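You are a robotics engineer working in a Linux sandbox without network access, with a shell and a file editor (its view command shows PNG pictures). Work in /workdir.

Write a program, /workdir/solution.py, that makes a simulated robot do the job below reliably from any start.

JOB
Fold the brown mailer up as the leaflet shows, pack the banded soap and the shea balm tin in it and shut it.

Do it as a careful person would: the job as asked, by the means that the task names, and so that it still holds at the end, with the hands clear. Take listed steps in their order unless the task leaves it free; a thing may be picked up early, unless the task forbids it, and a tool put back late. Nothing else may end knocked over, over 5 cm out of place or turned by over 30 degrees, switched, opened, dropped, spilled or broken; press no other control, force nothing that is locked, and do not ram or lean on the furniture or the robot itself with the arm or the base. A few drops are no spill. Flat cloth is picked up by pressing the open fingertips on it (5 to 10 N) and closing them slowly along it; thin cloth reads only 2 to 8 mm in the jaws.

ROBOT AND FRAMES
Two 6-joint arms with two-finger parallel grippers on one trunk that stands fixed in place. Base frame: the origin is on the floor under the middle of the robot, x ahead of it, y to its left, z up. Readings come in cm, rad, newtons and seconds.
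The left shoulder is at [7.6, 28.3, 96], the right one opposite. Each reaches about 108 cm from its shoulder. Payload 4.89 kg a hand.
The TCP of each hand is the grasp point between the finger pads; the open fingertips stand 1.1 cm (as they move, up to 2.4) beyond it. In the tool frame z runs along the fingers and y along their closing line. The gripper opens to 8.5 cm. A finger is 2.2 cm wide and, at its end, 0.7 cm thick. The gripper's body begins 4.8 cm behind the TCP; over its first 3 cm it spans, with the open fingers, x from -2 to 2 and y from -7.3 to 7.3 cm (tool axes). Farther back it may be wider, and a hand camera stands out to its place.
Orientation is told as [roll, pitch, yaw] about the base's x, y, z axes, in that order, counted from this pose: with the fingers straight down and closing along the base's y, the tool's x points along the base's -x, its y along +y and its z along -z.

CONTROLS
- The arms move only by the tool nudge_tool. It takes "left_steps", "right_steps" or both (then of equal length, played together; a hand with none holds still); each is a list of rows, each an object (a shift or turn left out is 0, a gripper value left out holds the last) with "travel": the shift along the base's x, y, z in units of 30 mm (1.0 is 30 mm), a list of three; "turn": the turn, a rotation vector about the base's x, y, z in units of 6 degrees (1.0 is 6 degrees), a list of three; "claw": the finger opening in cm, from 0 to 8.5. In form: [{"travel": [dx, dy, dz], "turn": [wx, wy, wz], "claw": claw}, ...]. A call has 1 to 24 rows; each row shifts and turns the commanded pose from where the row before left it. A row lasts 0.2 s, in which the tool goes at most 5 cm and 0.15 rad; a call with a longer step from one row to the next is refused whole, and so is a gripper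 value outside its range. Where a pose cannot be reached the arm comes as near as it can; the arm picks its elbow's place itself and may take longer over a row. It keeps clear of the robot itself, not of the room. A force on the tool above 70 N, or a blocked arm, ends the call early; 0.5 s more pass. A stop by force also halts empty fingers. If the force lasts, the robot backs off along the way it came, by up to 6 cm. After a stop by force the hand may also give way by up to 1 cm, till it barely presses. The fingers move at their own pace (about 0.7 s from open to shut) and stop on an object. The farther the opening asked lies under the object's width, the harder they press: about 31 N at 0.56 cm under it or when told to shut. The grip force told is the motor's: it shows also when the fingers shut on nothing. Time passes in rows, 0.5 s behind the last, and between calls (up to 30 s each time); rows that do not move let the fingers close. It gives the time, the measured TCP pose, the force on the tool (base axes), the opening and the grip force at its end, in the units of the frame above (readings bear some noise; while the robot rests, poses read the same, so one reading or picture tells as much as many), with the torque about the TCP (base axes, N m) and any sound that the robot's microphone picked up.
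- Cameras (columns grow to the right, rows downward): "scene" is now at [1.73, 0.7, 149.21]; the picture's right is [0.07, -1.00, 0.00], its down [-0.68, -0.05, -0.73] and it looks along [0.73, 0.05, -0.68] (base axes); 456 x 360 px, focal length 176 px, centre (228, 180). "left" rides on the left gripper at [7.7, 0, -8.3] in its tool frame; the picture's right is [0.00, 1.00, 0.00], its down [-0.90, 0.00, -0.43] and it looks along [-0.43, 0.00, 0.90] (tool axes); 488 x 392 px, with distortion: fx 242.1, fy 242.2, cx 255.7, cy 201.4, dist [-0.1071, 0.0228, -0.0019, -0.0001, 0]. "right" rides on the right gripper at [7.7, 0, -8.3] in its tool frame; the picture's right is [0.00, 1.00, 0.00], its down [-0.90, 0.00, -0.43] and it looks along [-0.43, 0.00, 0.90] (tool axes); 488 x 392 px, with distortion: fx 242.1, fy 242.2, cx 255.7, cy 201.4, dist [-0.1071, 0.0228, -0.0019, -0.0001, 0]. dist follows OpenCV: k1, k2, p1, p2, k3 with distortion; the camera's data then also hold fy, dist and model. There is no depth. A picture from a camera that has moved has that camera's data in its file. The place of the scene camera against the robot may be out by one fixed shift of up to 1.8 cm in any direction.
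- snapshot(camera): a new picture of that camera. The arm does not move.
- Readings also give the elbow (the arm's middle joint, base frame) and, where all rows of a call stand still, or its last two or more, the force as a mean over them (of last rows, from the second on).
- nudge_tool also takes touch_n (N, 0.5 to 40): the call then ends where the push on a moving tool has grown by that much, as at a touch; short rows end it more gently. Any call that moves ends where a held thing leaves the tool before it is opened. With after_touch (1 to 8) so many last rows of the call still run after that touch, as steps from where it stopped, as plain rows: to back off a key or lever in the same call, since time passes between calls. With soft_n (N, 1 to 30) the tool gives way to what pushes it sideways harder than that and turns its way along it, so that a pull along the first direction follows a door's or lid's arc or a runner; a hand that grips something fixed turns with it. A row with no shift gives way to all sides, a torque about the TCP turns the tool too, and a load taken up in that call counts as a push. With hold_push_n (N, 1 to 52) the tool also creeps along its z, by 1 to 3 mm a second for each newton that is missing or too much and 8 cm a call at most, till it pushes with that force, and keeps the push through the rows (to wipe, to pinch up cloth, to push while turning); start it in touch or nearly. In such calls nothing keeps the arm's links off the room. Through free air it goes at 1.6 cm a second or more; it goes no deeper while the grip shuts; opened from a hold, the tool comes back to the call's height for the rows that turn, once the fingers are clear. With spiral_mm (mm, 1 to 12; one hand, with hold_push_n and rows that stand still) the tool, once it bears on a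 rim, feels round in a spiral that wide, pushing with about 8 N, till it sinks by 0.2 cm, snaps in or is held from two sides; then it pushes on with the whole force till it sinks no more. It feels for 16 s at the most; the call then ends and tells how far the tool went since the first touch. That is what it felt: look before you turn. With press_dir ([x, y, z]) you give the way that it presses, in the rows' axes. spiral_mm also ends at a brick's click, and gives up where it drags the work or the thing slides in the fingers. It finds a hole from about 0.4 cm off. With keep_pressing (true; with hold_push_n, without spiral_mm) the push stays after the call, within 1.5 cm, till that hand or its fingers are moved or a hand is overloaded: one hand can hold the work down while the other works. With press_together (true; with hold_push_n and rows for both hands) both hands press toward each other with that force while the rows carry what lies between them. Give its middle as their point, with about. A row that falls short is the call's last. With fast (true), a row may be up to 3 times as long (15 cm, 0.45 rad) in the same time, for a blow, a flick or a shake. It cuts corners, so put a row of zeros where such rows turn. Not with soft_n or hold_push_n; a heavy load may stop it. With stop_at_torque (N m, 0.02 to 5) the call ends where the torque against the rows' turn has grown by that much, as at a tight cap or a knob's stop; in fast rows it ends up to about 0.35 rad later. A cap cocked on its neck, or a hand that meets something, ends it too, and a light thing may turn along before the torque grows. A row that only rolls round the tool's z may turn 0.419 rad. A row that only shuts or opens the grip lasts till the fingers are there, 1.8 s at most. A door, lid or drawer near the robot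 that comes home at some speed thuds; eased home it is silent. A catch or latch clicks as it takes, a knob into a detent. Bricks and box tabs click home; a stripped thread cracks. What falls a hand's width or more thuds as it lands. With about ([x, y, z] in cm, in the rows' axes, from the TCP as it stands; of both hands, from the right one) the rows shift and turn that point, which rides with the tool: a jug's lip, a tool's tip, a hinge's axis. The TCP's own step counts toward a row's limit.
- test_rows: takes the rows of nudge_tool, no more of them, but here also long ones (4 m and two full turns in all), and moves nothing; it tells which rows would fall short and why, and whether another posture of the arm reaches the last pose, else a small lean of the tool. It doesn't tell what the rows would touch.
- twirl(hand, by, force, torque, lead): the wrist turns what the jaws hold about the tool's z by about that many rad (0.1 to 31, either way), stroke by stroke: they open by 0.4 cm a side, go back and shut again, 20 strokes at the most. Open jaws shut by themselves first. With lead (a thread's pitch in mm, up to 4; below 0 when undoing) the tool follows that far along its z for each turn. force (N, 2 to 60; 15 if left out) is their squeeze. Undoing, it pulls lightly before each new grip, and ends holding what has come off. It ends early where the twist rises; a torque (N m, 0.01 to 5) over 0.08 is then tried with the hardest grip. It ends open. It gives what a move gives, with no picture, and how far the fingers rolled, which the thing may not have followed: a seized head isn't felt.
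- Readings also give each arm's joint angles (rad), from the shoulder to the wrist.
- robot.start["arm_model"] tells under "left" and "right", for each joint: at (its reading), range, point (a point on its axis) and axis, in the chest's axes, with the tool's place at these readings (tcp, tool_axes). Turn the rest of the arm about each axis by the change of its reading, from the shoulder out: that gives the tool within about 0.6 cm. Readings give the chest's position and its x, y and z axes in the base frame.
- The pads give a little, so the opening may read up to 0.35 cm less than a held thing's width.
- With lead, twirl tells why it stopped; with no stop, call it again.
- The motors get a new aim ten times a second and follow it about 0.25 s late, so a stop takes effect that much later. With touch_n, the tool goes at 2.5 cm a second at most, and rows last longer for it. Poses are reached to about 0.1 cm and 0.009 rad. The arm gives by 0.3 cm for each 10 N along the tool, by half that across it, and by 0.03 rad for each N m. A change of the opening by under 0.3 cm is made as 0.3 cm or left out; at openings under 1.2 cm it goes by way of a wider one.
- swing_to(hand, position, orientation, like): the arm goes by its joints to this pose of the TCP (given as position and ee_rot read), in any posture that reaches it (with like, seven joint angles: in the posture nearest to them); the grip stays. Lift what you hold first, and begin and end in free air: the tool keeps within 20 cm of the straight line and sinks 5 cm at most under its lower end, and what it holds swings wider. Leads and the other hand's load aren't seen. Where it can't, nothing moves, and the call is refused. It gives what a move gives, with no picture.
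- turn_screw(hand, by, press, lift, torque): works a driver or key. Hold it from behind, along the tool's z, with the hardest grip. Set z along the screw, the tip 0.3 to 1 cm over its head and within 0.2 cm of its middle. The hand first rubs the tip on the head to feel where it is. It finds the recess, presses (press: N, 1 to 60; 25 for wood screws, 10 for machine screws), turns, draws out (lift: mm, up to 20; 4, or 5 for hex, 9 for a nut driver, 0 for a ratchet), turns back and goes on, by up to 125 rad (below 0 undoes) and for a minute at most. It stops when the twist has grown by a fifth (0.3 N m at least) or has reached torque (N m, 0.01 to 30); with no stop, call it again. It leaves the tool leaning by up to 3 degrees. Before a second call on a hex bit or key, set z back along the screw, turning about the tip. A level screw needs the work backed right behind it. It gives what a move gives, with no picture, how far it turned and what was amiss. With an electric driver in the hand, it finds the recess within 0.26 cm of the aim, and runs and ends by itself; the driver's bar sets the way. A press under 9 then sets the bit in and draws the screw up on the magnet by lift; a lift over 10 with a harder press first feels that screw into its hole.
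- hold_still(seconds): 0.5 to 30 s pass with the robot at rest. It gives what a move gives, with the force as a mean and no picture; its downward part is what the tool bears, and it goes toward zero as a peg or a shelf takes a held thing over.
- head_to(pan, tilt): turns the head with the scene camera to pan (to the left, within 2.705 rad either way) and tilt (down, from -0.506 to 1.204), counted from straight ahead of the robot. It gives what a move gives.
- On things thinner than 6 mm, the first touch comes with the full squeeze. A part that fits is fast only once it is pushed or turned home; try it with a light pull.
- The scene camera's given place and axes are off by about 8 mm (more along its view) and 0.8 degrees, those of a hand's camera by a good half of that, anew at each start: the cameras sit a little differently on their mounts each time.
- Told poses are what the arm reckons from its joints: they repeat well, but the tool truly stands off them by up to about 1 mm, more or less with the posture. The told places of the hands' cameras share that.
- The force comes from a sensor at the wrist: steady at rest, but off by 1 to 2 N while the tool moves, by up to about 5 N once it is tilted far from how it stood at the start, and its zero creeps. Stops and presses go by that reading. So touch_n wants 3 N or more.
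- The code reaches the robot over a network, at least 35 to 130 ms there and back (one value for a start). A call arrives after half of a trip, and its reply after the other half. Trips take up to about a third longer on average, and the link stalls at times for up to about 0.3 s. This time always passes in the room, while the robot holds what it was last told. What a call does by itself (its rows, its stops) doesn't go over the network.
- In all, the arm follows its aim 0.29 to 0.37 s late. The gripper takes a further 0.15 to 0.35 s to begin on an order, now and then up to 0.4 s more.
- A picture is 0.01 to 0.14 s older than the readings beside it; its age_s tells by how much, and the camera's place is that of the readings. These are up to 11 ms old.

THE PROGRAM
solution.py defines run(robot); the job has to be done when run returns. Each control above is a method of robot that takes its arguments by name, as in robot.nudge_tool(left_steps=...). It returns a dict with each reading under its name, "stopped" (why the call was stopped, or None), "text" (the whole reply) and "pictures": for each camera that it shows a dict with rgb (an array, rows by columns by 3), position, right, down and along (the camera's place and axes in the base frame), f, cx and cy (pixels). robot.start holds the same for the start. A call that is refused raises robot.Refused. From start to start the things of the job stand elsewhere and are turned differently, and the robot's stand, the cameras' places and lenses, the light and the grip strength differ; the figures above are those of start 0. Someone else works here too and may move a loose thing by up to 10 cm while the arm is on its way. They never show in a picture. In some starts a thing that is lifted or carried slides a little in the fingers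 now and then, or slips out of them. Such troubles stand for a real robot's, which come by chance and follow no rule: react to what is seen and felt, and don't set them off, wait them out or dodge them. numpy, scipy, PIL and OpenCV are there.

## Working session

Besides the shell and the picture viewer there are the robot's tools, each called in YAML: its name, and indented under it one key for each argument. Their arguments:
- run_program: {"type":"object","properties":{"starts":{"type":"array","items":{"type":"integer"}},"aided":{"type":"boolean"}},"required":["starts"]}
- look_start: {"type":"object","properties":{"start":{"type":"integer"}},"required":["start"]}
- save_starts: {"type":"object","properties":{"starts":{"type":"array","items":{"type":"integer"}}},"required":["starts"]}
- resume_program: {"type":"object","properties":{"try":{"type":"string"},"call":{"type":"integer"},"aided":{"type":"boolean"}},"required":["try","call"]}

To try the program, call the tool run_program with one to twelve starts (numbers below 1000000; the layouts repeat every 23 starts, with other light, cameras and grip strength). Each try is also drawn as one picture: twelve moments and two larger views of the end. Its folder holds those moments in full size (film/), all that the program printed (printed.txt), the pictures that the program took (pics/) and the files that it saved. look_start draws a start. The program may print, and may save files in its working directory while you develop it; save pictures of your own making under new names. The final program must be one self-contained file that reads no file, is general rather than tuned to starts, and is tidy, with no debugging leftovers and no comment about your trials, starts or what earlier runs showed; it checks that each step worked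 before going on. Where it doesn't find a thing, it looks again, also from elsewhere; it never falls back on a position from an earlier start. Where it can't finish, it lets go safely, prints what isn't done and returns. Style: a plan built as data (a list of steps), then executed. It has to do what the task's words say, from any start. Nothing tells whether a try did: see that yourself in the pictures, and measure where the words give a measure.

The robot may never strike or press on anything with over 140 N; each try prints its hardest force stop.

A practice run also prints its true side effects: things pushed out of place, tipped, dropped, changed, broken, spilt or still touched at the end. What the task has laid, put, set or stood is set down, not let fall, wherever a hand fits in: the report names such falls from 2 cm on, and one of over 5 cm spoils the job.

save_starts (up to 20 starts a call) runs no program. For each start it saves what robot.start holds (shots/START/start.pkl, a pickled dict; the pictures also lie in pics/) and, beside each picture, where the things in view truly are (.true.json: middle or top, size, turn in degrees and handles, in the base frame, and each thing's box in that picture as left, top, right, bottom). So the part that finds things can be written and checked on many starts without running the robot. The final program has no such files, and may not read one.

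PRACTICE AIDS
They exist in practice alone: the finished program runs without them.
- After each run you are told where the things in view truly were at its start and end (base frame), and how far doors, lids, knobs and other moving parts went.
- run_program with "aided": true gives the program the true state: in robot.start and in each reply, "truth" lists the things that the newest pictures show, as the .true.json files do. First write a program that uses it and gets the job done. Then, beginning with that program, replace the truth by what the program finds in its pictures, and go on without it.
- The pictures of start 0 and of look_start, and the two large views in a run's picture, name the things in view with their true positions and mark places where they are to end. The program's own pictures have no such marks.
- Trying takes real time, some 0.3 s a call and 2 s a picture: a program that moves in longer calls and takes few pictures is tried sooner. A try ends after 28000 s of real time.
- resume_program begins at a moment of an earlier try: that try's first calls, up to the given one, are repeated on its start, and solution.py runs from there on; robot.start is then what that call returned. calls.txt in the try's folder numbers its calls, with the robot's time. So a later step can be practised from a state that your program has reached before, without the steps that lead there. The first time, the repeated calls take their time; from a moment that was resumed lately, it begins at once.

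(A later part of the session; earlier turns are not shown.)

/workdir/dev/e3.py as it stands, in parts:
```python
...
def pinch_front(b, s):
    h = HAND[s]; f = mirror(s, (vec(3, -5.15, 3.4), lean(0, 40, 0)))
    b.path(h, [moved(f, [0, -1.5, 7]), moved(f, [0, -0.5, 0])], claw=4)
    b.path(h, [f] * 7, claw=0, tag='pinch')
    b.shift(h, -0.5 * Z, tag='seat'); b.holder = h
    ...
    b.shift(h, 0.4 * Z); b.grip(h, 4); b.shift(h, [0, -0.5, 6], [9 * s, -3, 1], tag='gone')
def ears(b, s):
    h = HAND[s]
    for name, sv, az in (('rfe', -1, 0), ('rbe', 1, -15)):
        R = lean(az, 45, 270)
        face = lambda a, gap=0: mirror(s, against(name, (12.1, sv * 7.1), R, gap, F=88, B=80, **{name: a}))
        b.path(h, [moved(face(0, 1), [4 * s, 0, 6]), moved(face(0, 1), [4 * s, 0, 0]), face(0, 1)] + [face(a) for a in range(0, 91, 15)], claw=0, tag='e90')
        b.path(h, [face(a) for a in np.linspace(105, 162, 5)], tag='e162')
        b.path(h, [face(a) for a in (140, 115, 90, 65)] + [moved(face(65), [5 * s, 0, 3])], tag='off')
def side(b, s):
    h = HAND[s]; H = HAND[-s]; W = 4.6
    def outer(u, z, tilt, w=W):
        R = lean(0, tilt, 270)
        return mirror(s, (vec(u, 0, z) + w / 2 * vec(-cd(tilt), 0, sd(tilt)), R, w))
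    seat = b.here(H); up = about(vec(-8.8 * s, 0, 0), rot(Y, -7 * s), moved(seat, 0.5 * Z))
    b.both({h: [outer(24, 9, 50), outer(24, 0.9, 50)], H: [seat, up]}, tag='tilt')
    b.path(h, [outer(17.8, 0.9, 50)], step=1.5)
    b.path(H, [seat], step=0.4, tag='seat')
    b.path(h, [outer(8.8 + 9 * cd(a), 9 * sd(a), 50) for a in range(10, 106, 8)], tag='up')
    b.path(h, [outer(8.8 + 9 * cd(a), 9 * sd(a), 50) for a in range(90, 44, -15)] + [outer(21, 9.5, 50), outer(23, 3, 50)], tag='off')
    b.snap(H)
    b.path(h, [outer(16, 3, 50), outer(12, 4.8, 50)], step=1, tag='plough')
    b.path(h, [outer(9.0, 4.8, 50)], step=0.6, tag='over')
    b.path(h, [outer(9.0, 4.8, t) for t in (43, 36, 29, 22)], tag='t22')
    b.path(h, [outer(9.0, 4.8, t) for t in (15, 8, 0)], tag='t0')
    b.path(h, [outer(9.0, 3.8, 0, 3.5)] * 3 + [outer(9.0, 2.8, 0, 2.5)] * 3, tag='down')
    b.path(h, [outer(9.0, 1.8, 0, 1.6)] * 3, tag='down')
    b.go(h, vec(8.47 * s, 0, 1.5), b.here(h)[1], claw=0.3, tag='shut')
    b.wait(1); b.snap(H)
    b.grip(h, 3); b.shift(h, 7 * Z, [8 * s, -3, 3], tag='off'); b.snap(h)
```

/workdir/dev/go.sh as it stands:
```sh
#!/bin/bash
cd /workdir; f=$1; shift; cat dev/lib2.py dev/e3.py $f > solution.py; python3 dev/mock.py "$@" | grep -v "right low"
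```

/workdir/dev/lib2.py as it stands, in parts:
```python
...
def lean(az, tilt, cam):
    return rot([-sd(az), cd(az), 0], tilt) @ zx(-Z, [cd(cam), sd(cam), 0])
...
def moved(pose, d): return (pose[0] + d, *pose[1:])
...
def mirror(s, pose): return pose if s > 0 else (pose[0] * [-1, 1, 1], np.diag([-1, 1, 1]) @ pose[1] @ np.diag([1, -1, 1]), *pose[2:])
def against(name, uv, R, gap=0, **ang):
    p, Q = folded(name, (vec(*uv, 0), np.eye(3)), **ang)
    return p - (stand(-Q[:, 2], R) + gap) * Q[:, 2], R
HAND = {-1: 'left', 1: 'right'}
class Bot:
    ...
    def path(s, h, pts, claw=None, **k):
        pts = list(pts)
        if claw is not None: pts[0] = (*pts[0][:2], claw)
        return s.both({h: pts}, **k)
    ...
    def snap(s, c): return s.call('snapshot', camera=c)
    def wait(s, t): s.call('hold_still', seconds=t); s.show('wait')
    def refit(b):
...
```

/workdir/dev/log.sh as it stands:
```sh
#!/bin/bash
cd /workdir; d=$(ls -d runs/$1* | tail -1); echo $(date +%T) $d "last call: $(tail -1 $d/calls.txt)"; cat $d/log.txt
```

```bash
cd /workdir && dev/log.sh
```

```text
09:40:23 runs/025_start8 last call: 36 116.2 s hold_still
#2 29s tilt: r(6.20 -9.35 0.76) F(-1.9 0.5 4.8) MOVED(0.1 -0.2 2.2 y1 t11) F=-2 
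#4 32s close: l(-9.07 16.29 4.44) F(-0.6 1.1 1.5) w0.28 MOVED(-0.0 -0.2 1.8 y1 t8) F=-5 B=-3 L=-2 ro=2 lw=34 
#5 34s down: r(6.10 -9.26 2.42) F(-2.7 0.9 -0.2) l(-9.08 16.27 1.28) F(-1.2 1.0 1.7) w0.28 MOVED(0.1 -0.2 0.2 y1 t0) F=-1 B=-0 L=1 lw=40 
#7 37s hold: r(2.42 -3.26 1.23) F(-1.6 -1.6 25.0) MOVED(0.1 -0.2 0.1 y1 t0) ro=1 
#8 42s a135: l(-9.57 -2.36 8.27) F(5.1 -11.8 21.0) w0.28 H24 B=131 L=5 lw=-6 
#9 45s a75: l(-9.40 6.95 10.99) F(3.3 5.9 17.3) w0.28 H24 B=77 L=-1 lw=26 
#10 47s grip: l(-9.53 6.96 11.04) F(-1.0 1.3 1.6) w4.0 H25 B=73 L=1 lw=8 
#11 49s out: l(-14.32 5.86 15.35) F(-1.4 1.0 1.7) w4.0 H25 B=62 lw=8 
#12 54s b140: l(-3.98 2.36 3.53) F(-0.8 4.6 2.2) H25 B=135 lbe=-1 rbe=-1 
#13 55s b150: l(-3.99 1.87 3.16) F(-0.8 7.3 6.2) H25 F=1 B=142 lbe=-13 rbe=-13 
#14 56s b160: l(-3.97 1.56 2.72) F(-0.7 7.0 15.6) H24 B=147 L=-4 lbe=-27 rbe=-27 
#15 57s b170: l(-3.96 1.28 2.25) F(-1.0 4.8 19.8) H24 MOVED(-0.1 -0.2 0.1 y-0 t0) B=153 L=-13 T=-1 lbe=-49 rbe=-49 
#16 58s b178: l(-3.98 1.04 1.76) F(-1.1 0.2 25.1) H24 MOVED(-0.1 -0.2 0.1 y-0 t0) B=160 L=-22 lbe=-72 rbe=-72 
#17 62s off: l(-16.01 9.15 8.66) F(-0.3 0.1 0.6) H25 B=85 L=-6 lbe=-34 rbe=-34 
#18 72s wait: l(-15.96 9.14 8.65) F(-0.2 0.6 0.8) r(2.28 -3.23 1.21) F(-5.5 -0.7 25.2) 
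#19 74s unhold: r(8.49 -13.24 2.83) F(-3.1 1.2 0.0) 
#21 81s hold: l(-4.12 2.34 0.53) F(-1.1 -4.1 21.4) 
#22 83s under: r(6.05 -9.47 -2.48) F(-1.8 0.1 0.6) H22 
#23 86s f90: r(5.98 -6.29 4.42) F(-2.0 -3.5 -2.7) H20 MOVED(0.2 0.5 0.1 y2 t0) F=80 B=83 
#24 88s f150: r(5.94 -1.68 2.93) F(-3.5 -4.5 6.4) H20 MOVED(0.2 0.5 0.1 y2 t0) F=138 rfe=-6 
#25 89s f160: r(5.92 -1.42 2.63) F(-3.2 -6.3 10.0) H19 MOVED(0.2 0.5 0.1 y2 t0) F=143 rfe=-17 
#26 90s f170: r(5.92 -1.22 2.41) F(-1.8 -11.0 15.7) H19 MOVED(0.2 0.5 0.1 y2 t0) F=146 rfe=-26 
#27 91s f180: r(5.91 -1.12 2.27) F(-1.4 -13.4 23.3) H18 MOVED(0.2 0.5 0.1 y4 t0) F=150 rfe=-37 
#28 94s off: r(8.01 -10.79 10.70) F(-2.5 1.0 -0.3) H20 MOVED(0.2 0.5 0.1 y4 t0) F=82 rfe=-19 
#29 96s unhold: l(-14.10 -3.68 10.54) F(-0.7 1.1 0.9) MOVED(0.1 0.4 0.1 y4 t0) 
#30 116s wait: l(-14.08 -3.67 10.57) F(-0.2 0.6 1.1) r(7.97 -10.78 10.66) F(-2.1 0.5 -0.2) MOVED(0.1 0.4 0.1 y4 t0) 
end MOVED(0.1 0.4 0.1 y4 t0) F=82 B=83 L=-6 T=-1 rfe=-19 lbe=-34 rbe=-34 lw=8  real 133 s
```

```bash
cd /workdir && python3 - <<'E'
s=open('dev/e3.py').read()
a=s.index("def ears("); e=s.index("def side(")
s=s[:a]+'''def ears(b, s):
    h = HAND[s]
    for name, sv, az, a0, top in (('rfe', -1, 0, -20, 150), ('rbe', 1, -15, -35, 135)):
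        face = lambda a, gap=0: mirror(s, against(name, (12.1, sv * 6.8), lean(np.interp(a, [0, 90], [15 * sv, az]), 45, 270), gap, F=88, B=84, **{name: a}))
        b.path(h, [moved(face(a0, 1), [5 * s, 0, 6]), moved(face(a0, 1), [4 * s, 0, 0]), face(a0, 1)] + [face(a) for a in np.linspace(a0, top, 12)], claw=0, tag='ear')
        b.path(h, [face(a) for a in (115, 90, 60)] + [moved(face(60), [5 * s, 0, 3])], tag='off')
'''+s[e:]
s=s.replace("    b.snap(H)\n    b.path(h, [outer(16","    b.snap(h)\n    b.path(h, [outer(16").replace("b.wait(1); b.snap(H)","b.wait(1)")
open('dev/e3.py','w').write(s)
E
cat > dev/e4.py <<'E'
def main(b):
    b.refit(); pinch_front(b, 1); ears(b, -1); side(b, -1)
E
dev/go.sh dev/e4.py 8 9
```

```text
dry 8 done 24 calls 45 s
dry 9 done 25 calls 47 s
```

resume_program:
  try: "025_start8"
  call: 35
  aided: true

```text
start 8: the program ran to its end; ended at 147 s after 25 calls; force stops 0; side effects: soap mailer front is still touched; picture: runs/026_start8/film.png
truly, at the start (base frame, cm): brown mailer middle [74.2, 25.9, 74.1], turned -27.0 degrees; banded soap middle [93.9, -1.0, 75.0], turned -136.0 degrees; brown mailer inside top [74.4, 26.2, 74.3], turned -27.0 degrees; shea balm tin middle [102.0, 15.3, 74.9], turned -10.0 degrees; brown mailer left back ear middle [68.2, 37.8, 74.1], turned to 0.0 degrees (shut 90.0, open 0.0); brown mailer left inner wall middle [58.0, 34.0, 74.1], turned to -0.0 degrees (shut 90.0, open 0.0); gift tray middle [53.0, 56.6, 75.4], turned -45.0 degrees; brown mailer left lid wing middle [72.6, 44.6, 74.1], turned to 0.0 degrees (shut 90.0, open 0.0); brown mailer left wall top middle [60.8, 32.6, 74.1], turned to -0.0 degrees (shut 90.0, open 0.0); brown mailer left outer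 wall middle [63.7, 31.2, 74.1], turned to -0.0 degrees (shut 90.0, open 0.0); brown mailer back wall middle [77.8, 33.1, 74.1], turned to -0.0 degrees (shut 90.0, open 0.0); brown mailer left front ear middle [61.1, 23.6, 74.1], turned to -0.0 degrees (shut 90.0, open 0.0); brown mailer lid middle [81.4, 40.1, 74.1], turned to -0.0 degrees (shut 90.0, open 0.0); brown mailer tuck flap middle [84.8, 46.8, 74.1], turned to -0.0 degrees (shut 90.0, open 0.0); brown mailer front wall middle [70.6, 18.7, 74.1], turned to 0.0 degrees (shut 90.0, open 0.0); brown mailer right lid wing middle [90.2, 35.7, 74.1], turned to 0.0 degrees (shut 90.0, open 0.0)
truly, at the end (base frame, cm): brown mailer middle [73.8, 23.2, 74.1], turned -73.0 degrees; brown mailer inside top [74.2, 23.3, 74.3], turned -73.0 degrees; shea balm tin middle [102.0, 15.3, 74.9], turned -10.0 degrees; brown mailer front wall middle [68.9, 21.8, 77.0], turned to 89.5 degrees (shut 90.0, open 0.0); brown mailer right front ear middle [71.2, 11.4, 76.9], turned to -18.8 degrees (shut 90.0, open 0.0); brown mailer left inner wall middle [70.9, 33.1, 80.7], turned to 63.1 degrees (shut 90.0, open 0.0); brown mailer right outer wall middle [77.2, 12.0, 74.2], turned to 0.8 degrees (shut 90.0, open 0.0); brown mailer left wall top middle [70.2, 35.3, 78.9], turned to 36.3 degrees (shut 90.0, open 0.0); brown mailer back wall middle [79.3, 24.8, 77.0], turned to 80.3 degrees (shut 90.0, open 0.0); brown mailer left lid wing middle [78.0, 34.7, 84.8], turned to 7.6 degrees (shut 90.0, open 0.0); brown mailer right wall top middle [78.1, 8.9, 74.2], turned to 0.8 degrees (shut 90.0, open 0.0); brown mailer left outer wall middle [70.8, 33.5, 76.4], turned to 49.3 degrees (shut 90.0, open 0.0); brown mailer left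 front ear middle [68.6, 30.7, 76.9], turned to 85.7 degrees (shut 90.0, open 0.0); brown mailer right back ear middle [83.3, 15.2, 76.7], turned to -32.0 degrees (shut 90.0, open 0.0); brown mailer lid middle [81.0, 25.4, 84.7], turned to -6.1 degrees (shut 90.0, open 0.0); brown mailer left back ear middle [74.6, 32.8, 77.2], turned to 77.9 degrees (shut 90.0, open 0.0)
truly, parts that move: brown mailer left back ear turns from 90 (shut) to 0 (open) degrees: 0 at the start, -72.4 to 129.2 on the way, 77.9 at the end; brown mailer left inner wall turns from 90 (shut) to 0 (open) degrees: -0 at the start, -0 to 112.7 on the way, 63.1 at the end; brown mailer left lid wing turns from 90 (shut) to 0 (open) degrees: 0 at the start, -6.3 to 39.8 on the way, 7.6 at the end; brown mailer left wall top turns from 90 (shut) to 0 (open) degrees: -0 at the start, -0 to 67.8 on the way, 36.3 at the end; brown mailer left outer wall turns from 90 (shut) to 0 (open) degrees: -0 at the start, -0 to 90.5 on the way, 49.3 at the end; brown mailer back wall turns from 90 (shut) to 0 (open) degrees: -0 at the start, -2.9 to 159.6 on the way, 80.3 at the end; brown mailer left front ear turns from 90 (shut) to 0 (open) degrees: -0 at the start, -0 to 90.2 on the way, 85.7 at the end; brown mailer lid turns from 90 (shut) to 0 (open) degrees: -0 at the start, -22 to 5.1 on the way, -6.1 at the end
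```

```bash
cd /workdir && dev/log.sh
```

```text
09:45:19 runs/026_start8 last call: 60 147.0 s snapshot
#2 101s pinch: r(3.04 -5.10 3.39) F(-0.5 -0.8 -0.6) w0.28 F=90 B=81 L=-6 T=-1 rfe=-19 lbe=-34 rbe=-34 lw=8 
#3 102s seat: r(3.03 -5.06 3.37) F(-0.8 -2.8 9.1) w0.28 
#4 106s ear: l(-6.10 -2.22 1.88) F(-2.0 1.4 1.0) H8 MOVED(0.1 0.2 0.1 y-0 t0) 
#5 109s off: l(-16.23 -2.64 4.90) F(-1.0 1.0 1.2) H8 MOVED(0.1 0.2 0.1 y-0 t0) 
#6 114s ear: l(-6.74 2.03 2.05) F(-1.0 0.7 1.9) H9 MOVED(0.0 0.2 0.1 y0 t0) lbe=129 
#7 116s off: l(-16.39 2.89 5.04) F(-0.9 1.5 1.9) H9 MOVED(0.0 0.2 0.1 y0 t0) B=80 lbe=68 
#8 119s tilt: l(-22.57 0.15 2.72) F(1.8 2.1 9.4) w4.53 r(3.50 -5.10 4.08) F(-0.1 -0.5 0.3) w0.28 MOVED(0.2 0.1 1.3 y0 t6) ro=5 rbe=-33 
#10 122s seat: r(3.04 -5.06 3.35) F(-0.3 -2.5 9.3) w0.28 ro=1 
#11 125s up: l(-6.15 0.09 10.69) F(-4.2 1.0 1.6) w4.65 H9 MOVED(0.1 0.3 0.2 y0 t0) B=77 lbe=90 
#12 127s off: l(-21.53 -0.00 4.80) F(-1.0 1.8 2.1) w4.6 H9 MOVED(0.1 0.2 0.2 y0 t0) lbe=71 
#14 130s plough: l(-10.50 0.02 6.61) F(-2.0 1.4 2.0) w4.55 H9 MOVED(0.0 0.2 0.2 y0 t0) lo=90 lt=3 li=2 lfe=90 lbe=90 
#15 132s over: l(-7.60 0.06 6.69) F(-3.8 1.3 3.3) w4.71 H8 MOVED(0.1 0.2 0.2 y-0 t0) lt=31 li=12 
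#16 133s t22: l(-6.83 0.10 5.81) F(-2.1 1.3 3.8) w4.81 H7 MOVED(0.1 0.2 0.2 y-0 t0) lt=51 li=27 lbe=92 
#17 135s t0: l(-6.71 0.06 4.94) F(-3.7 -0.4 4.1) w4.83 H8 MOVED(0.1 0.2 0.1 y-0 t0) B=78 lt=66 li=35 lbe=94 
  (left the tool)
#19 138s down: l(-7.67 0.04 2.83) F(0.4 -0.3 0.6) w2.6 H7 MOVED(0.1 0.2 0.1 y-0 t0) lo=89 lt=64 li=90 lbe=89 
#20 140s down: l(-8.13 -0.02 1.85) F(2.0 -0.6 2.2) w1.61 H6 MOVED(0.0 0.2 0.1 y-0 t0) lt=67 li=104 
#21 141s shut: l(-8.45 -0.00 1.66) F(0.1 -1.5 4.5) w0.92 H6 MOVED(0.0 0.2 0.1 y-0 t0) B=80 lo=90 lt=68 li=112 lbe=90 
#22 143s wait: l(-8.44 -0.01 1.66) F(0.5 -1.4 4.7) w0.92 r(3.01 -5.01 3.34) F(-0.0 0.2 6.3) w0.28 MOVED(0.0 0.2 0.1 y-0 t0) 
#23 144s grip: l(-8.43 -0.02 1.74) F(1.0 -0.3 0.5) w3.04 H6 MOVED(0.0 0.2 0.1 y-0 t0) B=80 lt=61 li=104 
#24 147s off: l(-16.37 -3.03 11.52) F(-0.1 -0.1 0.2) w2.99 H9 lo=49 lt=36 li=63 lfe=86 rbe=-32 
end F=90 B=80 L=-6 lo=49 lt=36 li=63 lfe=86 rfe=-19 lbe=78 rbe=-32 lw=8  real 116 s
```

```bash
cd /workdir; ls; ls dev; wc dev/*.py
```

```text
dev
pics
runs
shots
solution.py
start0
v
e1.py
e2.py
e3.py
e4.py
e5.py
go.sh
kin.py
lib0.py
lib1.py
lib2.py
log.sh
mock.py
pics.py
rect.py
   19   186  1143 dev/e1.py
   34   395  2192 dev/e2.py
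   67   731  4774 dev/e3.py
    2     9    72 dev/e4.py
   11    76   460 dev/e5.py
   44   546  2759 dev/kin.py
   32   219  1538 dev/lib0.py
  109   993  6498 dev/lib1.py
  176  1628 10795 dev/lib2.py
   63   559  4117 dev/mock.py
   17    73   804 dev/pics.py
   22    61  1108 dev/rect.py
  596  5476 36260 total
```

```bash
cd /workdir; cat dev/lib2.py
```

```text
import numpy as np, re, cv2, json, pickle, time
from scipy.spatial.transform import Rotation as Rot
LOG = open('log.txt', 'w')
def log(*a):
    print(*a, file=LOG); LOG.flush()
np.set_printoptions(precision=2, suppress=True)
DOWN = np.diag([-1.0, 1.0, -1.0])
X, Y, Z = np.eye(3)
HANDS = ('left', 'right')
L, R_ = HANDS
class Trouble(Exception): pass
def vec(*a): return np.array(a, float)
def unit(v):
    v = np.asarray(v, float); return v / np.linalg.norm(v)
def zx(z, x):
    z = unit(z); x = np.asarray(x, float); x = unit(x - z * (x @ z))
    return np.column_stack([x, np.cross(z, x), z])
def rot(axis, d): return Rot.from_rotvec(np.radians(d) * np.asarray(axis, float)).as_matrix()
def rz(d): return rot(Z, d)
def sd(a): return np.sin(np.radians(a))
def cd(a): return np.cos(np.radians(a))
def lean(az, tilt, cam):
    return rot([-sd(az), cd(az), 0], tilt) @ zx(-Z, [cd(cam), sd(cam), 0])
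def tip_length(w): return np.sqrt(5.7 ** 2 - (w / 2 - 0.6) ** 2) - 3.28
def stand(n, R):
    n = R.T @ np.asarray(n, float)
    return max(1.1 * abs(n[0]) + 0.7 * abs(n[1]), 0.8 * abs(n[0]) + 1.3 * abs(n[1]) + 0.6 * n[2])
def wrist_roll(h, tcp, R):
    s = 1 if h == 'left' else -1
    z = R[:, 2]; d = tcp - 24.2 * z - [6, 42 * s, 96]
    phi = np.arctan2(d[1], d[0]) + s * np.arcsin(min(1, 13.4 / np.hypot(d[0], d[1])))
    a5 = unit(np.cross(z, [-np.sin(phi), np.cos(phi), 0]))
    return np.arctan2(np.cross(a5, -R[:, 0]) @ z, a5 @ -R[:, 0])
SHORT = {'front wall':'F','back wall':'B','lid':'L','tuck flap':'T','left outer wall':'lo','left wall top':'lt','left inner wall':'li','right outer wall':'ro','right wall top':'rt','right inner wall':'ri','left front ear':'lfe','right front ear':'rfe','left back ear':'lbe','right back ear':'rbe','left lid wing':'lw','right lid wing':'rw'}
HINGES = dict(F=(None, (0, -5.15), 270), B=(None, (0, 5.15), 90), L=('B', (0, 10.95), 90), T=('L', (0, 20.9), 90))
for _c, _s, _a in (('l', -1, 180), ('r', 1, 0)):
    HINGES.update({_c + 'o': (None, (8.8 * _s, 0), _a), _c + 't': (_c + 'o', (14.6 * _s, 0), _a), _c + 'i': (_c + 't', (15.25 * _s, 0), _a),
                   _c + 'fe': ('F', (8.5 * _s, 0), _a), _c + 'be': ('B', (8.5 * _s, 0), _a), _c + 'w': ('L', (7.7 * _s, 0), _a)})
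def about(c, Q, pose): return (c + Q @ (pose[0] - c), Q @ pose[1], *pose[2:])
def folded(name, pose, **ang):
    while name:
        parent, c, az = HINGES[name]
        pose = about(vec(*c, 0.15), rot([sd(az), -cd(az), 0], ang.get(name, 0)), pose); name = parent
    return pose
def heading(az): return vec(cd(az), sd(az), 0)
def moved(pose, d): return (pose[0] + d, *pose[1:])
def cis(a): return np.exp(1j * np.radians(a))
def mirror(s, pose): return pose if s > 0 else (pose[0] * [-1, 1, 1], np.diag([-1, 1, 1]) @ pose[1] @ np.diag([1, -1, 1]), *pose[2:])
def against(name, uv, R, gap=0, **ang):
    p, Q = folded(name, (vec(*uv, 0), np.eye(3)), **ang)
    return p - (stand(-Q[:, 2], R) + gap) * Q[:, 2], R
HAND = {-1: 'left', 1: 'right'}
class Bot:
    """points are fingertip middles (for the opening last asked) in the mailer frame"""
    def __init__(s, robot):
        s.r = robot; s.last = robot.start; s.T = {}; s.n = 0; s.upd(robot.start); s.shown = {}
        if 'left_position' not in s.last: s.call('hold_still', seconds=0.5)
        s.cmd = {h: s.pose(h) for h in HANDS}
        s.claw = {h: min(8.5, max(0, s.last[h + '_gripper_width'])) for h in HANDS}
        s.holder = None; s.o = np.zeros(3); s.M = np.eye(3); s.dry = hasattr(robot, 'dry')  and robot.dry is True
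    def upd(s, o):
        s.seen = set()
        for t in o.get('truth', []): s.T[t['name']] = t; s.seen.add(t['name'])
    def pose(s, h):
        return np.array(s.last[h + '_position'], float), Rot.from_euler('xyz', s.last[h + '_ee_rot']).as_matrix() @ DOWN
    def call(s, name, **k):
        o = getattr(s.r, name)(**k); s.n += 1
        if 'left_position' in o: s.last = o
        s.upd(o)
        return o
    def ang(s, n): return s.T['brown mailer ' + {v: k for k, v in SHORT.items()}[n]]['now']
    def need(s, n, a):
        if not s.dry and s.ang(n) < a: raise Trouble(f'{n} under {a}')
    def angles(s, full=False):
        m = s.T['brown mailer']
        d = s.M.T @ (np.array(m['centre']) - s.o); dy = m['yaw'] - np.degrees(np.arctan2(s.M[1, 0], s.M[0, 0]))
        t = 'MOVED(%.1f %.1f %.1f y%.0f t%d) ' % (*d, dy, m['tilt']) if np.hypot(*d[:2]) > 0.16 or abs(dy) > 1.1 or m['tilt'] else ''
        for k, v in SHORT.items():
            if 'brown mailer ' + k in s.seen:
                a = s.T['brown mailer ' + k]['now']
                if abs(a - (0 if full else s.shown.get(v, 0))) > 0.9: t += f'{v}={a:.0f} '; s.shown[v] = a
        return t
    def tip(s, h):
        p, R = s.pose(h); return s.M.T @ (p + tip_length(s.claw[h]) * R[:, 2] - s.o)
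    def here(s, h):
        p, R = s.cmd[h]; return s.M.T @ (p + tip_length(s.claw[h]) * R[:, 2] - s.o), s.M.T @ R
    def force(s, h): return s.M.T @ np.array(s.last[h + '_force'])
    def show(s, tag, hands=HANDS):
        o = s.last; t = f"#{s.n} {o['clock']:.0f}s {tag}:"
        extra = [l for l in o['text'].split('\n') if l and not l.startswith(('clock', 'left_', 'right_', 'chest', 'head', 'left joints', 'right joints', 'stops so far'))]
        if not tag and not extra: return
        for h in hands:
            t += " %s(%.2f %.2f %.2f) F(%.1f %.1f %.1f)" % (h[0], *s.tip(h), *s.force(h))
            if o[h + '_gripper_width'] > 0.02: t += f" w{o[h + '_gripper_width']}"
        if s.holder and s.holder not in hands: t += f" H{s.force(s.holder)[2]:.0f}"
        log(t, s.angles(), *[e[:18] if 'as much as was' in e else e[:170] for e in extra])
    def segment(s, h, pt, step):
        p0, Ra = s.cmd[h]
        if len(pt) > 2: s.claw[h] = pt[2]
        R = s.M @ pt[1]; p = s.o + s.M @ np.asarray(pt[0], float) - tip_length(s.claw[h]) * R[:, 2]
        c = np.cross(Ra[:, 2], R[:, 2]); w = c / (np.linalg.norm(c) + 1e-12) * np.arctan2(np.linalg.norm(c), Ra[:, 2] @ R[:, 2])
        spin = Rot.from_matrix((Rot.from_rotvec(w).as_matrix() @ Ra).T @ R).as_rotvec()[2]
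        at = lambda t: (p0 + t * (p - p0), Rot.from_rotvec(t * w).as_matrix() @ Ra @ rz(np.degrees(spin * t)))
        spin -= 2 * np.pi * np.round(np.unwrap([wrist_roll(h, *at(t)) for t in np.linspace(0, 1, 5)])[-1] / (2 * np.pi))
        s.cmd[h] = (p, R)
        return at, int(max(1, np.ceil(np.linalg.norm(p - p0) / step), np.ceil(np.hypot(np.linalg.norm(w), spin) / 0.14)))
    def both(s, paths, step=3.5, tag='', **k):
        now = dict(s.cmd); way = {h: [] for h in paths}
        for pts in zip(*paths.values()):
            segs = {h: s.segment(h, pt, step) for h, pt in zip(paths, pts)}; n = max(m for _, m in segs.values())
            for (h, (at, _)), pt in zip(segs.items(), pts): way[h] += [(*at((i + 1) / n), *pt[2:]) for i in range(n)]
        n = len(way[h]); i = 0
        if s.holder and s.holder not in way and 'hold_push_n' not in k: way[s.holder] = [s.cmd[s.holder]] * n
        if s.dry: s.r.tag = tag
        while i < n:
            rows = {}
            for h, P in way.items():
                P = [now[h]] + P[i:i + 24]; now[h] = P[-1]
                rows[h + '_steps'] = [dict(travel=list((q[0] - p[0]) / 3), turn=list(np.degrees(Rot.from_matrix(q[1] @ p[1].T).as_rotvec()) / 6), **{'claw': float(w) for w in q[2:]}) for p, q in zip(P, P[1:])]
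            o = s.call('nudge_tool', **rows, **k)
            for g in HANDS:
                if g not in way: s.cmd[g] = s.pose(g)
            if o['stopped'] and 'left the tool' in o['stopped']:
                i += int(re.search(r'row (\d+)', o['text']).group(1)) - 1; now = {h: s.pose(h) for h in way}; log('  (left the tool)'); continue
            if o['stopped'] or 'reach' in o['text']:
                for g in way: s.cmd[g] = s.pose(g)
                if not (o['stopped'] and 'as much as was' in o['stopped']):
                    s.show(tag, tuple(paths)); raise Trouble('stopped')
                break
            i += 24
            if i < n: s.show('', tuple(paths))
        s.show(tag, tuple(paths))
        return o
    def path(s, h, pts, claw=None, **k):
        pts = list(pts)
        if claw is not None: pts[0] = (*pts[0][:2], claw)
        return s.both({h: pts}, **k)
    def go(s, h, tip, R, **k): return s.path(h, [(tip, R)], **k)
    def shift(s, h, *ds, **k):
        p, R = s.here(h); return s.path(h, [(p + d, R) for d in np.cumsum(np.array(ds, float), 0)], **k)
    def grip(s, h, w, tag='grip'):
        p, R = s.here(h); return s.go(h, p + (tip_length(w) - tip_length(s.claw[h])) * R[:, 2], R, claw=w, tag=tag)
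    def snap(s, c): return s.call('snapshot', camera=c)
    def wait(s, t): s.call('hold_still', seconds=t); s.show('wait')
    def refit(b):
        if b.dry and b.o.any(): return
        T = b.T; b.o = np.array(T['brown mailer']['centre'][:2] + [74.0])
        P, Q = [[0, 0]], [b.o[:2].copy()]
        for n, p in (('left outer wall', (-8.8, 0)), ('right outer wall', (8.8, 0)), ('front wall', (0, -5.15)), ('back wall', (0, 5.15))):
            if 'brown mailer ' + n in b.seen: P.append(p); Q.append(T['brown mailer ' + n]['pivot'][:2])
        y = T['brown mailer']['yaw']
        if len(P) > 3:
            P = np.array(P) @ [1, 1j]; Q = np.array(Q) @ [1, 1j]
            y = np.clip(np.degrees(np.angle(np.vdot(P - P.mean(), Q - Q.mean()))), y - 0.5, y + 0.5)
            c = Q.mean() - P.mean() * np.exp(1j * np.radians(y)); b.o[:2] = c.real, c.imag
        b.M = rz(y)
    def table_edge(b):
        g = b.T.get('gift tray', dict(centre=[53, 56.6], yaw=-45)); n = b.M.T @ heading(g['yaw'] + 90)
        return n, n @ b.M.T @ (b.o - vec(*g['centre'][:2], 0)) + 18
    def hold(b, h, uv, R, claw=8.5, depth=1.8, z0=8, via=()):
        low = 1.1 * abs(R[2, 0]) + (0.7 + claw / 2) * abs(R[2, 1]); e = vec(*uv, 0)
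        b.path(h, list(via) + [(e + z0 * Z, R), (e + (low + 0.8) * Z, R)], claw=claw)
        b.go(h, e + (low + 0.3 - depth) * Z, R, step=0.5, tag='hold'); b.holder = h
    def unhold(b, *ds):
        h = b.holder; b.holder = None; b.shift(h, *(ds or [9 * Z]), tag='unhold')
    def edge_lift(b, h, hinge, out, r, R, push=0.5, upto=60, half=1.1, via=(), z0=9):
        hinge = vec(*hinge, 0); out = vec(*out, 0)
        p = hinge + out * (r + half + 0.5)
        b.path(h, list(via) + [(p + z0 * Z, R), (p + 0.5 * Z, R), (p - 0.1 * Z, R), (p - 0.1 * Z, R), (hinge + out * (r + half - push) - 0.1 * Z, R)], claw=0, tag='preload')
        pts = [(hinge + out * (r * cd(a) + half - push * np.interp(a, [12, 40], [1, 0])) + Z * (r * sd(a) * 0.9), R) for a in np.arange(5, upto + 1, 5)]
        b.path(h, pts, tag='arc')
def run(robot):
    t0 = time.time(); b = Bot(robot)
    try: main(b)
    except Trouble as e: log('TROUBLE', e)
    log('end', b.angles(True), 'real %.0f s' % (time.time() - t0))
```

```bash
cd /workdir; cat dev/e3.py; echo ------; cat dev/e4.py; echo -----; cat dev/e5.py; echo ----; cat dev/go.sh dev/log.sh; cat dev/pics.py
```

```text
def back_wall(b):
    n, c = b.table_edge()
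    RH = lean(-60, 50, -60); toe = -1.1 * RH[:, 0]; p = vec(6.5, -9.9, 0.3)
    tilt = lambda a, pose: about(-c * n, rot(np.cross(n, Z), a), pose)
    def fork(a, beta, w): return folded('lw', (vec(-11, 16.3, 0.15) + 1.5 * heading(-beta), zx(heading(-beta), heading(270 - beta))), B=a, lw=w)
    f = fork(0, 0, 40)
    b.both({'right': [(p + toe + 8 * Z, RH, 0), (p + toe + 0.6 * Z, RH)], 'left': [(*moved(f, [-5, 0, 10]), 6.5), moved(f, [-5, 0, 3.2])]})
    b.path('right', [(tilt(a, (p, RH))[0] + toe, RH) for a in np.linspace(0, 11, 4)], tag='tilt')
    b.path('left', [moved(f, 3.2 * Z)], step=1.5)
    b.path('left', [moved(f, 3.2 * Z)] * 6, claw=0, tag='close')
    b.both({'right': [(p + toe + 0.2 * Z, RH), (p + toe + 1.5 * Z, RH)], 'left': [f, f]}, step=0.5, tag='down')
    b.hold('right', (2.5, -3.3), lean(-60, 65, -60), claw=0, z0=2.5, depth=1.3)
    arc = lambda a: fork(a, np.interp(a, [0, 60], [0, 42]), np.interp(a, [50, 150], [40, -15]))
    for a0, a1 in ((0, 135), (135, 75)):
        b.path('left', [arc(a) for a in np.linspace(a0, a1, abs(a1 - a0) // 6 + 1)], tag=f'a{a1}')
    b.grip('left', 4)
    b.shift('left', -7 * b.here('left')[1][:, 2], tag='out')
    face = lambda a: against('B', (-4, 9.6), lean(140, np.interp(a, [80, 150], [45, 15]), 140), B=a)
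    b.path('left', [moved(face(60), [-12, 2, 6]), moved(face(60), [-10, 2, 3]), moved(face(60), [0, 1, 1])] + [face(a) for a in range(60, 141, 10)], claw=0, tag='b140')
    for a in (150, 160, 170, 178): b.path('left', [face(a - 5), face(a)], tag=f'b{a}')
    b.path('left', [face(a) for a in range(165, 69, -12)] + [moved(face(70), [-12, 1, 5])], tag='off')
    b.wait(10)
    b.unhold(3 * Z, [6, -10, 0])
def front_wall(b):
    b.hold('left', (-4, 2.4), lean(225, 20, 270), claw=0, z0=10, via=[(vec(-19, -1, 12), lean(200, 30, 220)), (vec(-12, 0, 10), lean(225, 20, 270))], depth=1.3)
    face = lambda a: against('F', (6, -9.45), lean(-70, np.interp(a, [30, 140], [60, 35]), -70), F=a)
    b.path('right', [moved(face(0), [2, -6, 2]), moved(face(0), [2, -5, -1.5]), moved(face(0), [0, 0, -1.5])], claw=0, tag='under')
    b.path('right', [face(a) for a in range(0, 91, 10)], tag='f90')
    b.path('right', [face(a) for a in np.linspace(100, 150, 6)], tag='f150')
    for a in (160, 170, 180): b.path('right', [face(a - 5), face(a)], tag=f'f{a}')
    b.path('right', [face(a) for a in range(160, 69, -15)] + [moved(face(70), [2, -3, 7])], tag='off')
    b.unhold(9 * Z, [-10, -6, 2])
def pinch_front(b, s):
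    h = HAND[s]; f = mirror(s, (vec(3, -5.15, 3.4), lean(0, 40, 0)))
    b.path(h, [moved(f, [0, -1.5, 7]), moved(f, [0, -0.5, 0])], claw=4)
    b.path(h, [f] * 7, claw=0, tag='pinch')
    b.shift(h, -0.5 * Z, tag='seat'); b.holder = h
def let_go(b):
    h = b.holder; b.holder = None; s = -1 if h == 'left' else 1
    b.shift(h, 0.4 * Z); b.grip(h, 4); b.shift(h, [0, -0.5, 6], [9 * s, -3, 1], tag='gone')
def ears(b, s):
    h = HAND[s]
    for name, sv, az, a0, top in (('rfe', -1, 0, -20, 150), ('rbe', 1, -15, -35, 135)):
        face = lambda a, gap=0: mirror(s, against(name, (12.1, sv * 6.8), lean(np.interp(a, [0, 90], [15 * sv, az]), 45, 270), gap, F=88, B=84, **{name: a}))
        b.path(h, [moved(face(a0, 1), [5 * s, 0, 6]), moved(face(a0, 1), [4 * s, 0, 0]), face(a0, 1)] + [face(a) for a in np.linspace(a0, top, 12)], claw=0, tag='ear')
        b.path(h, [face(a) for a in (115, 90, 60)] + [moved(face(60), [5 * s, 0, 3])], tag='off')
def side(b, s):
    h = HAND[s]; H = HAND[-s]; W = 4.6
    def outer(u, z, tilt, w=W):
        R = lean(0, tilt, 270)
        return mirror(s, (vec(u, 0, z) + w / 2 * vec(-cd(tilt), 0, sd(tilt)), R, w))
    seat = b.here(H); up = about(vec(-8.8 * s, 0, 0), rot(Y, -7 * s), moved(seat, 0.5 * Z))
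    b.both({h: [outer(24, 9, 50), outer(24, 0.9, 50)], H: [seat, up]}, tag='tilt')
    b.path(h, [outer(17.8, 0.9, 50)], step=1.5)
    b.path(H, [seat], step=0.4, tag='seat')
    b.path(h, [outer(8.8 + 9 * cd(a), 9 * sd(a), 50) for a in range(10, 106, 8)], tag='up')
    b.path(h, [outer(8.8 + 9 * cd(a), 9 * sd(a), 50) for a in range(90, 44, -15)] + [outer(21, 9.5, 50), outer(23, 3, 50)], tag='off')
    b.snap(h)
    b.path(h, [outer(16, 3, 50), outer(12, 4.8, 50)], step=1, tag='plough')
    b.path(h, [outer(9.0, 4.8, 50)], step=0.6, tag='over')
    b.path(h, [outer(9.0, 4.8, t) for t in (43, 36, 29, 22)], tag='t22')
    b.path(h, [outer(9.0, 4.8, t) for t in (15, 8, 0)], tag='t0')
    b.path(h, [outer(9.0, 3.8, 0, 3.5)] * 3 + [outer(9.0, 2.8, 0, 2.5)] * 3, tag='down')
    b.path(h, [outer(9.0, 1.8, 0, 1.6)] * 3, tag='down')
    b.go(h, vec(8.47 * s, 0, 1.5), b.here(h)[1], claw=0.3, tag='shut')
    b.wait(1)
    b.grip(h, 3); b.shift(h, 7 * Z, [8 * s, -3, 3], tag='off'); b.snap(h)
------
def main(b):
    b.refit(); pinch_front(b, 1); ears(b, -1); side(b, -1)
-----
def main(b):
    b.refit(); s = -1; h = 'left'; H = 'right'; b.claw[H] = 0
    b.shift(H, -0.4 * Z, tag='seat'); b.holder = H
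    R = lean(0, 0, 270)
    for w in (1.8, 1.3, 0.3):
        b.go(h, vec((9 - max(w, 1) / 2) * s, 0, 2), R)
        b.grip(h, w)
    b.grip(h, 3); b.shift(h, 7 * Z, tag='off'); b.snap(h)
    let_go(b)
    b.go(h, vec(-3, -5, 9), lean(200, 0, 90 + 20)); b.snap(h)
    b.go(h, vec(-14, 0, 8), lean(180, 45, 180)); b.snap(h); b.wait(5)
----
#!/bin/bash
cd /workdir; f=$1; shift; cat dev/lib2.py dev/e3.py $f > solution.py; python3 dev/mock.py "$@" | grep -v "right low"
#!/bin/bash
cd /workdir; d=$(ls -d runs/$1* | tail -1); echo $(date +%T) $d "last call: $(tail -1 $d/calls.txt)"; cat $d/log.txt
import sys, glob
from PIL import Image, ImageDraw
# usage: pics.py [run prefix] [slice] [cols] [scale]
a=sys.argv[1:]+[None]*4
d=sorted(glob.glob('runs/'+(a[0] if a[0] and a[0]!='-' else '')+'*'))[-1]
fs=[f for f in sorted(glob.glob(d+'/pics/*.png')) if '/000_' not in f]
if a[1] and a[1]!='-':
    fs=eval('fs['+a[1]+']') if ':' in a[1] else [fs[int(i)] for i in a[1].split(',')]
cols=min(int(a[2] or 4),len(fs)); s=float(a[3] or 1)
w,h=int(488*s),int(392*s)
W=Image.new('RGB',(w*cols,h*((len(fs)+cols-1)//cols)))
for j,f in enumerate(fs):
    im=Image.open(f).convert('RGB')
    if 'scene' not in f: im=im.rotate(180)
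    im=im.resize((w,h),Image.LANCZOS); ImageDraw.Draw(im).text((4,h-14),f.split('/')[-1],fill=(255,255,0))
    W.paste(im,(w*(j%cols),h*(j//cols)))
W.save('v/a.png'); print(d,len(fs))
```

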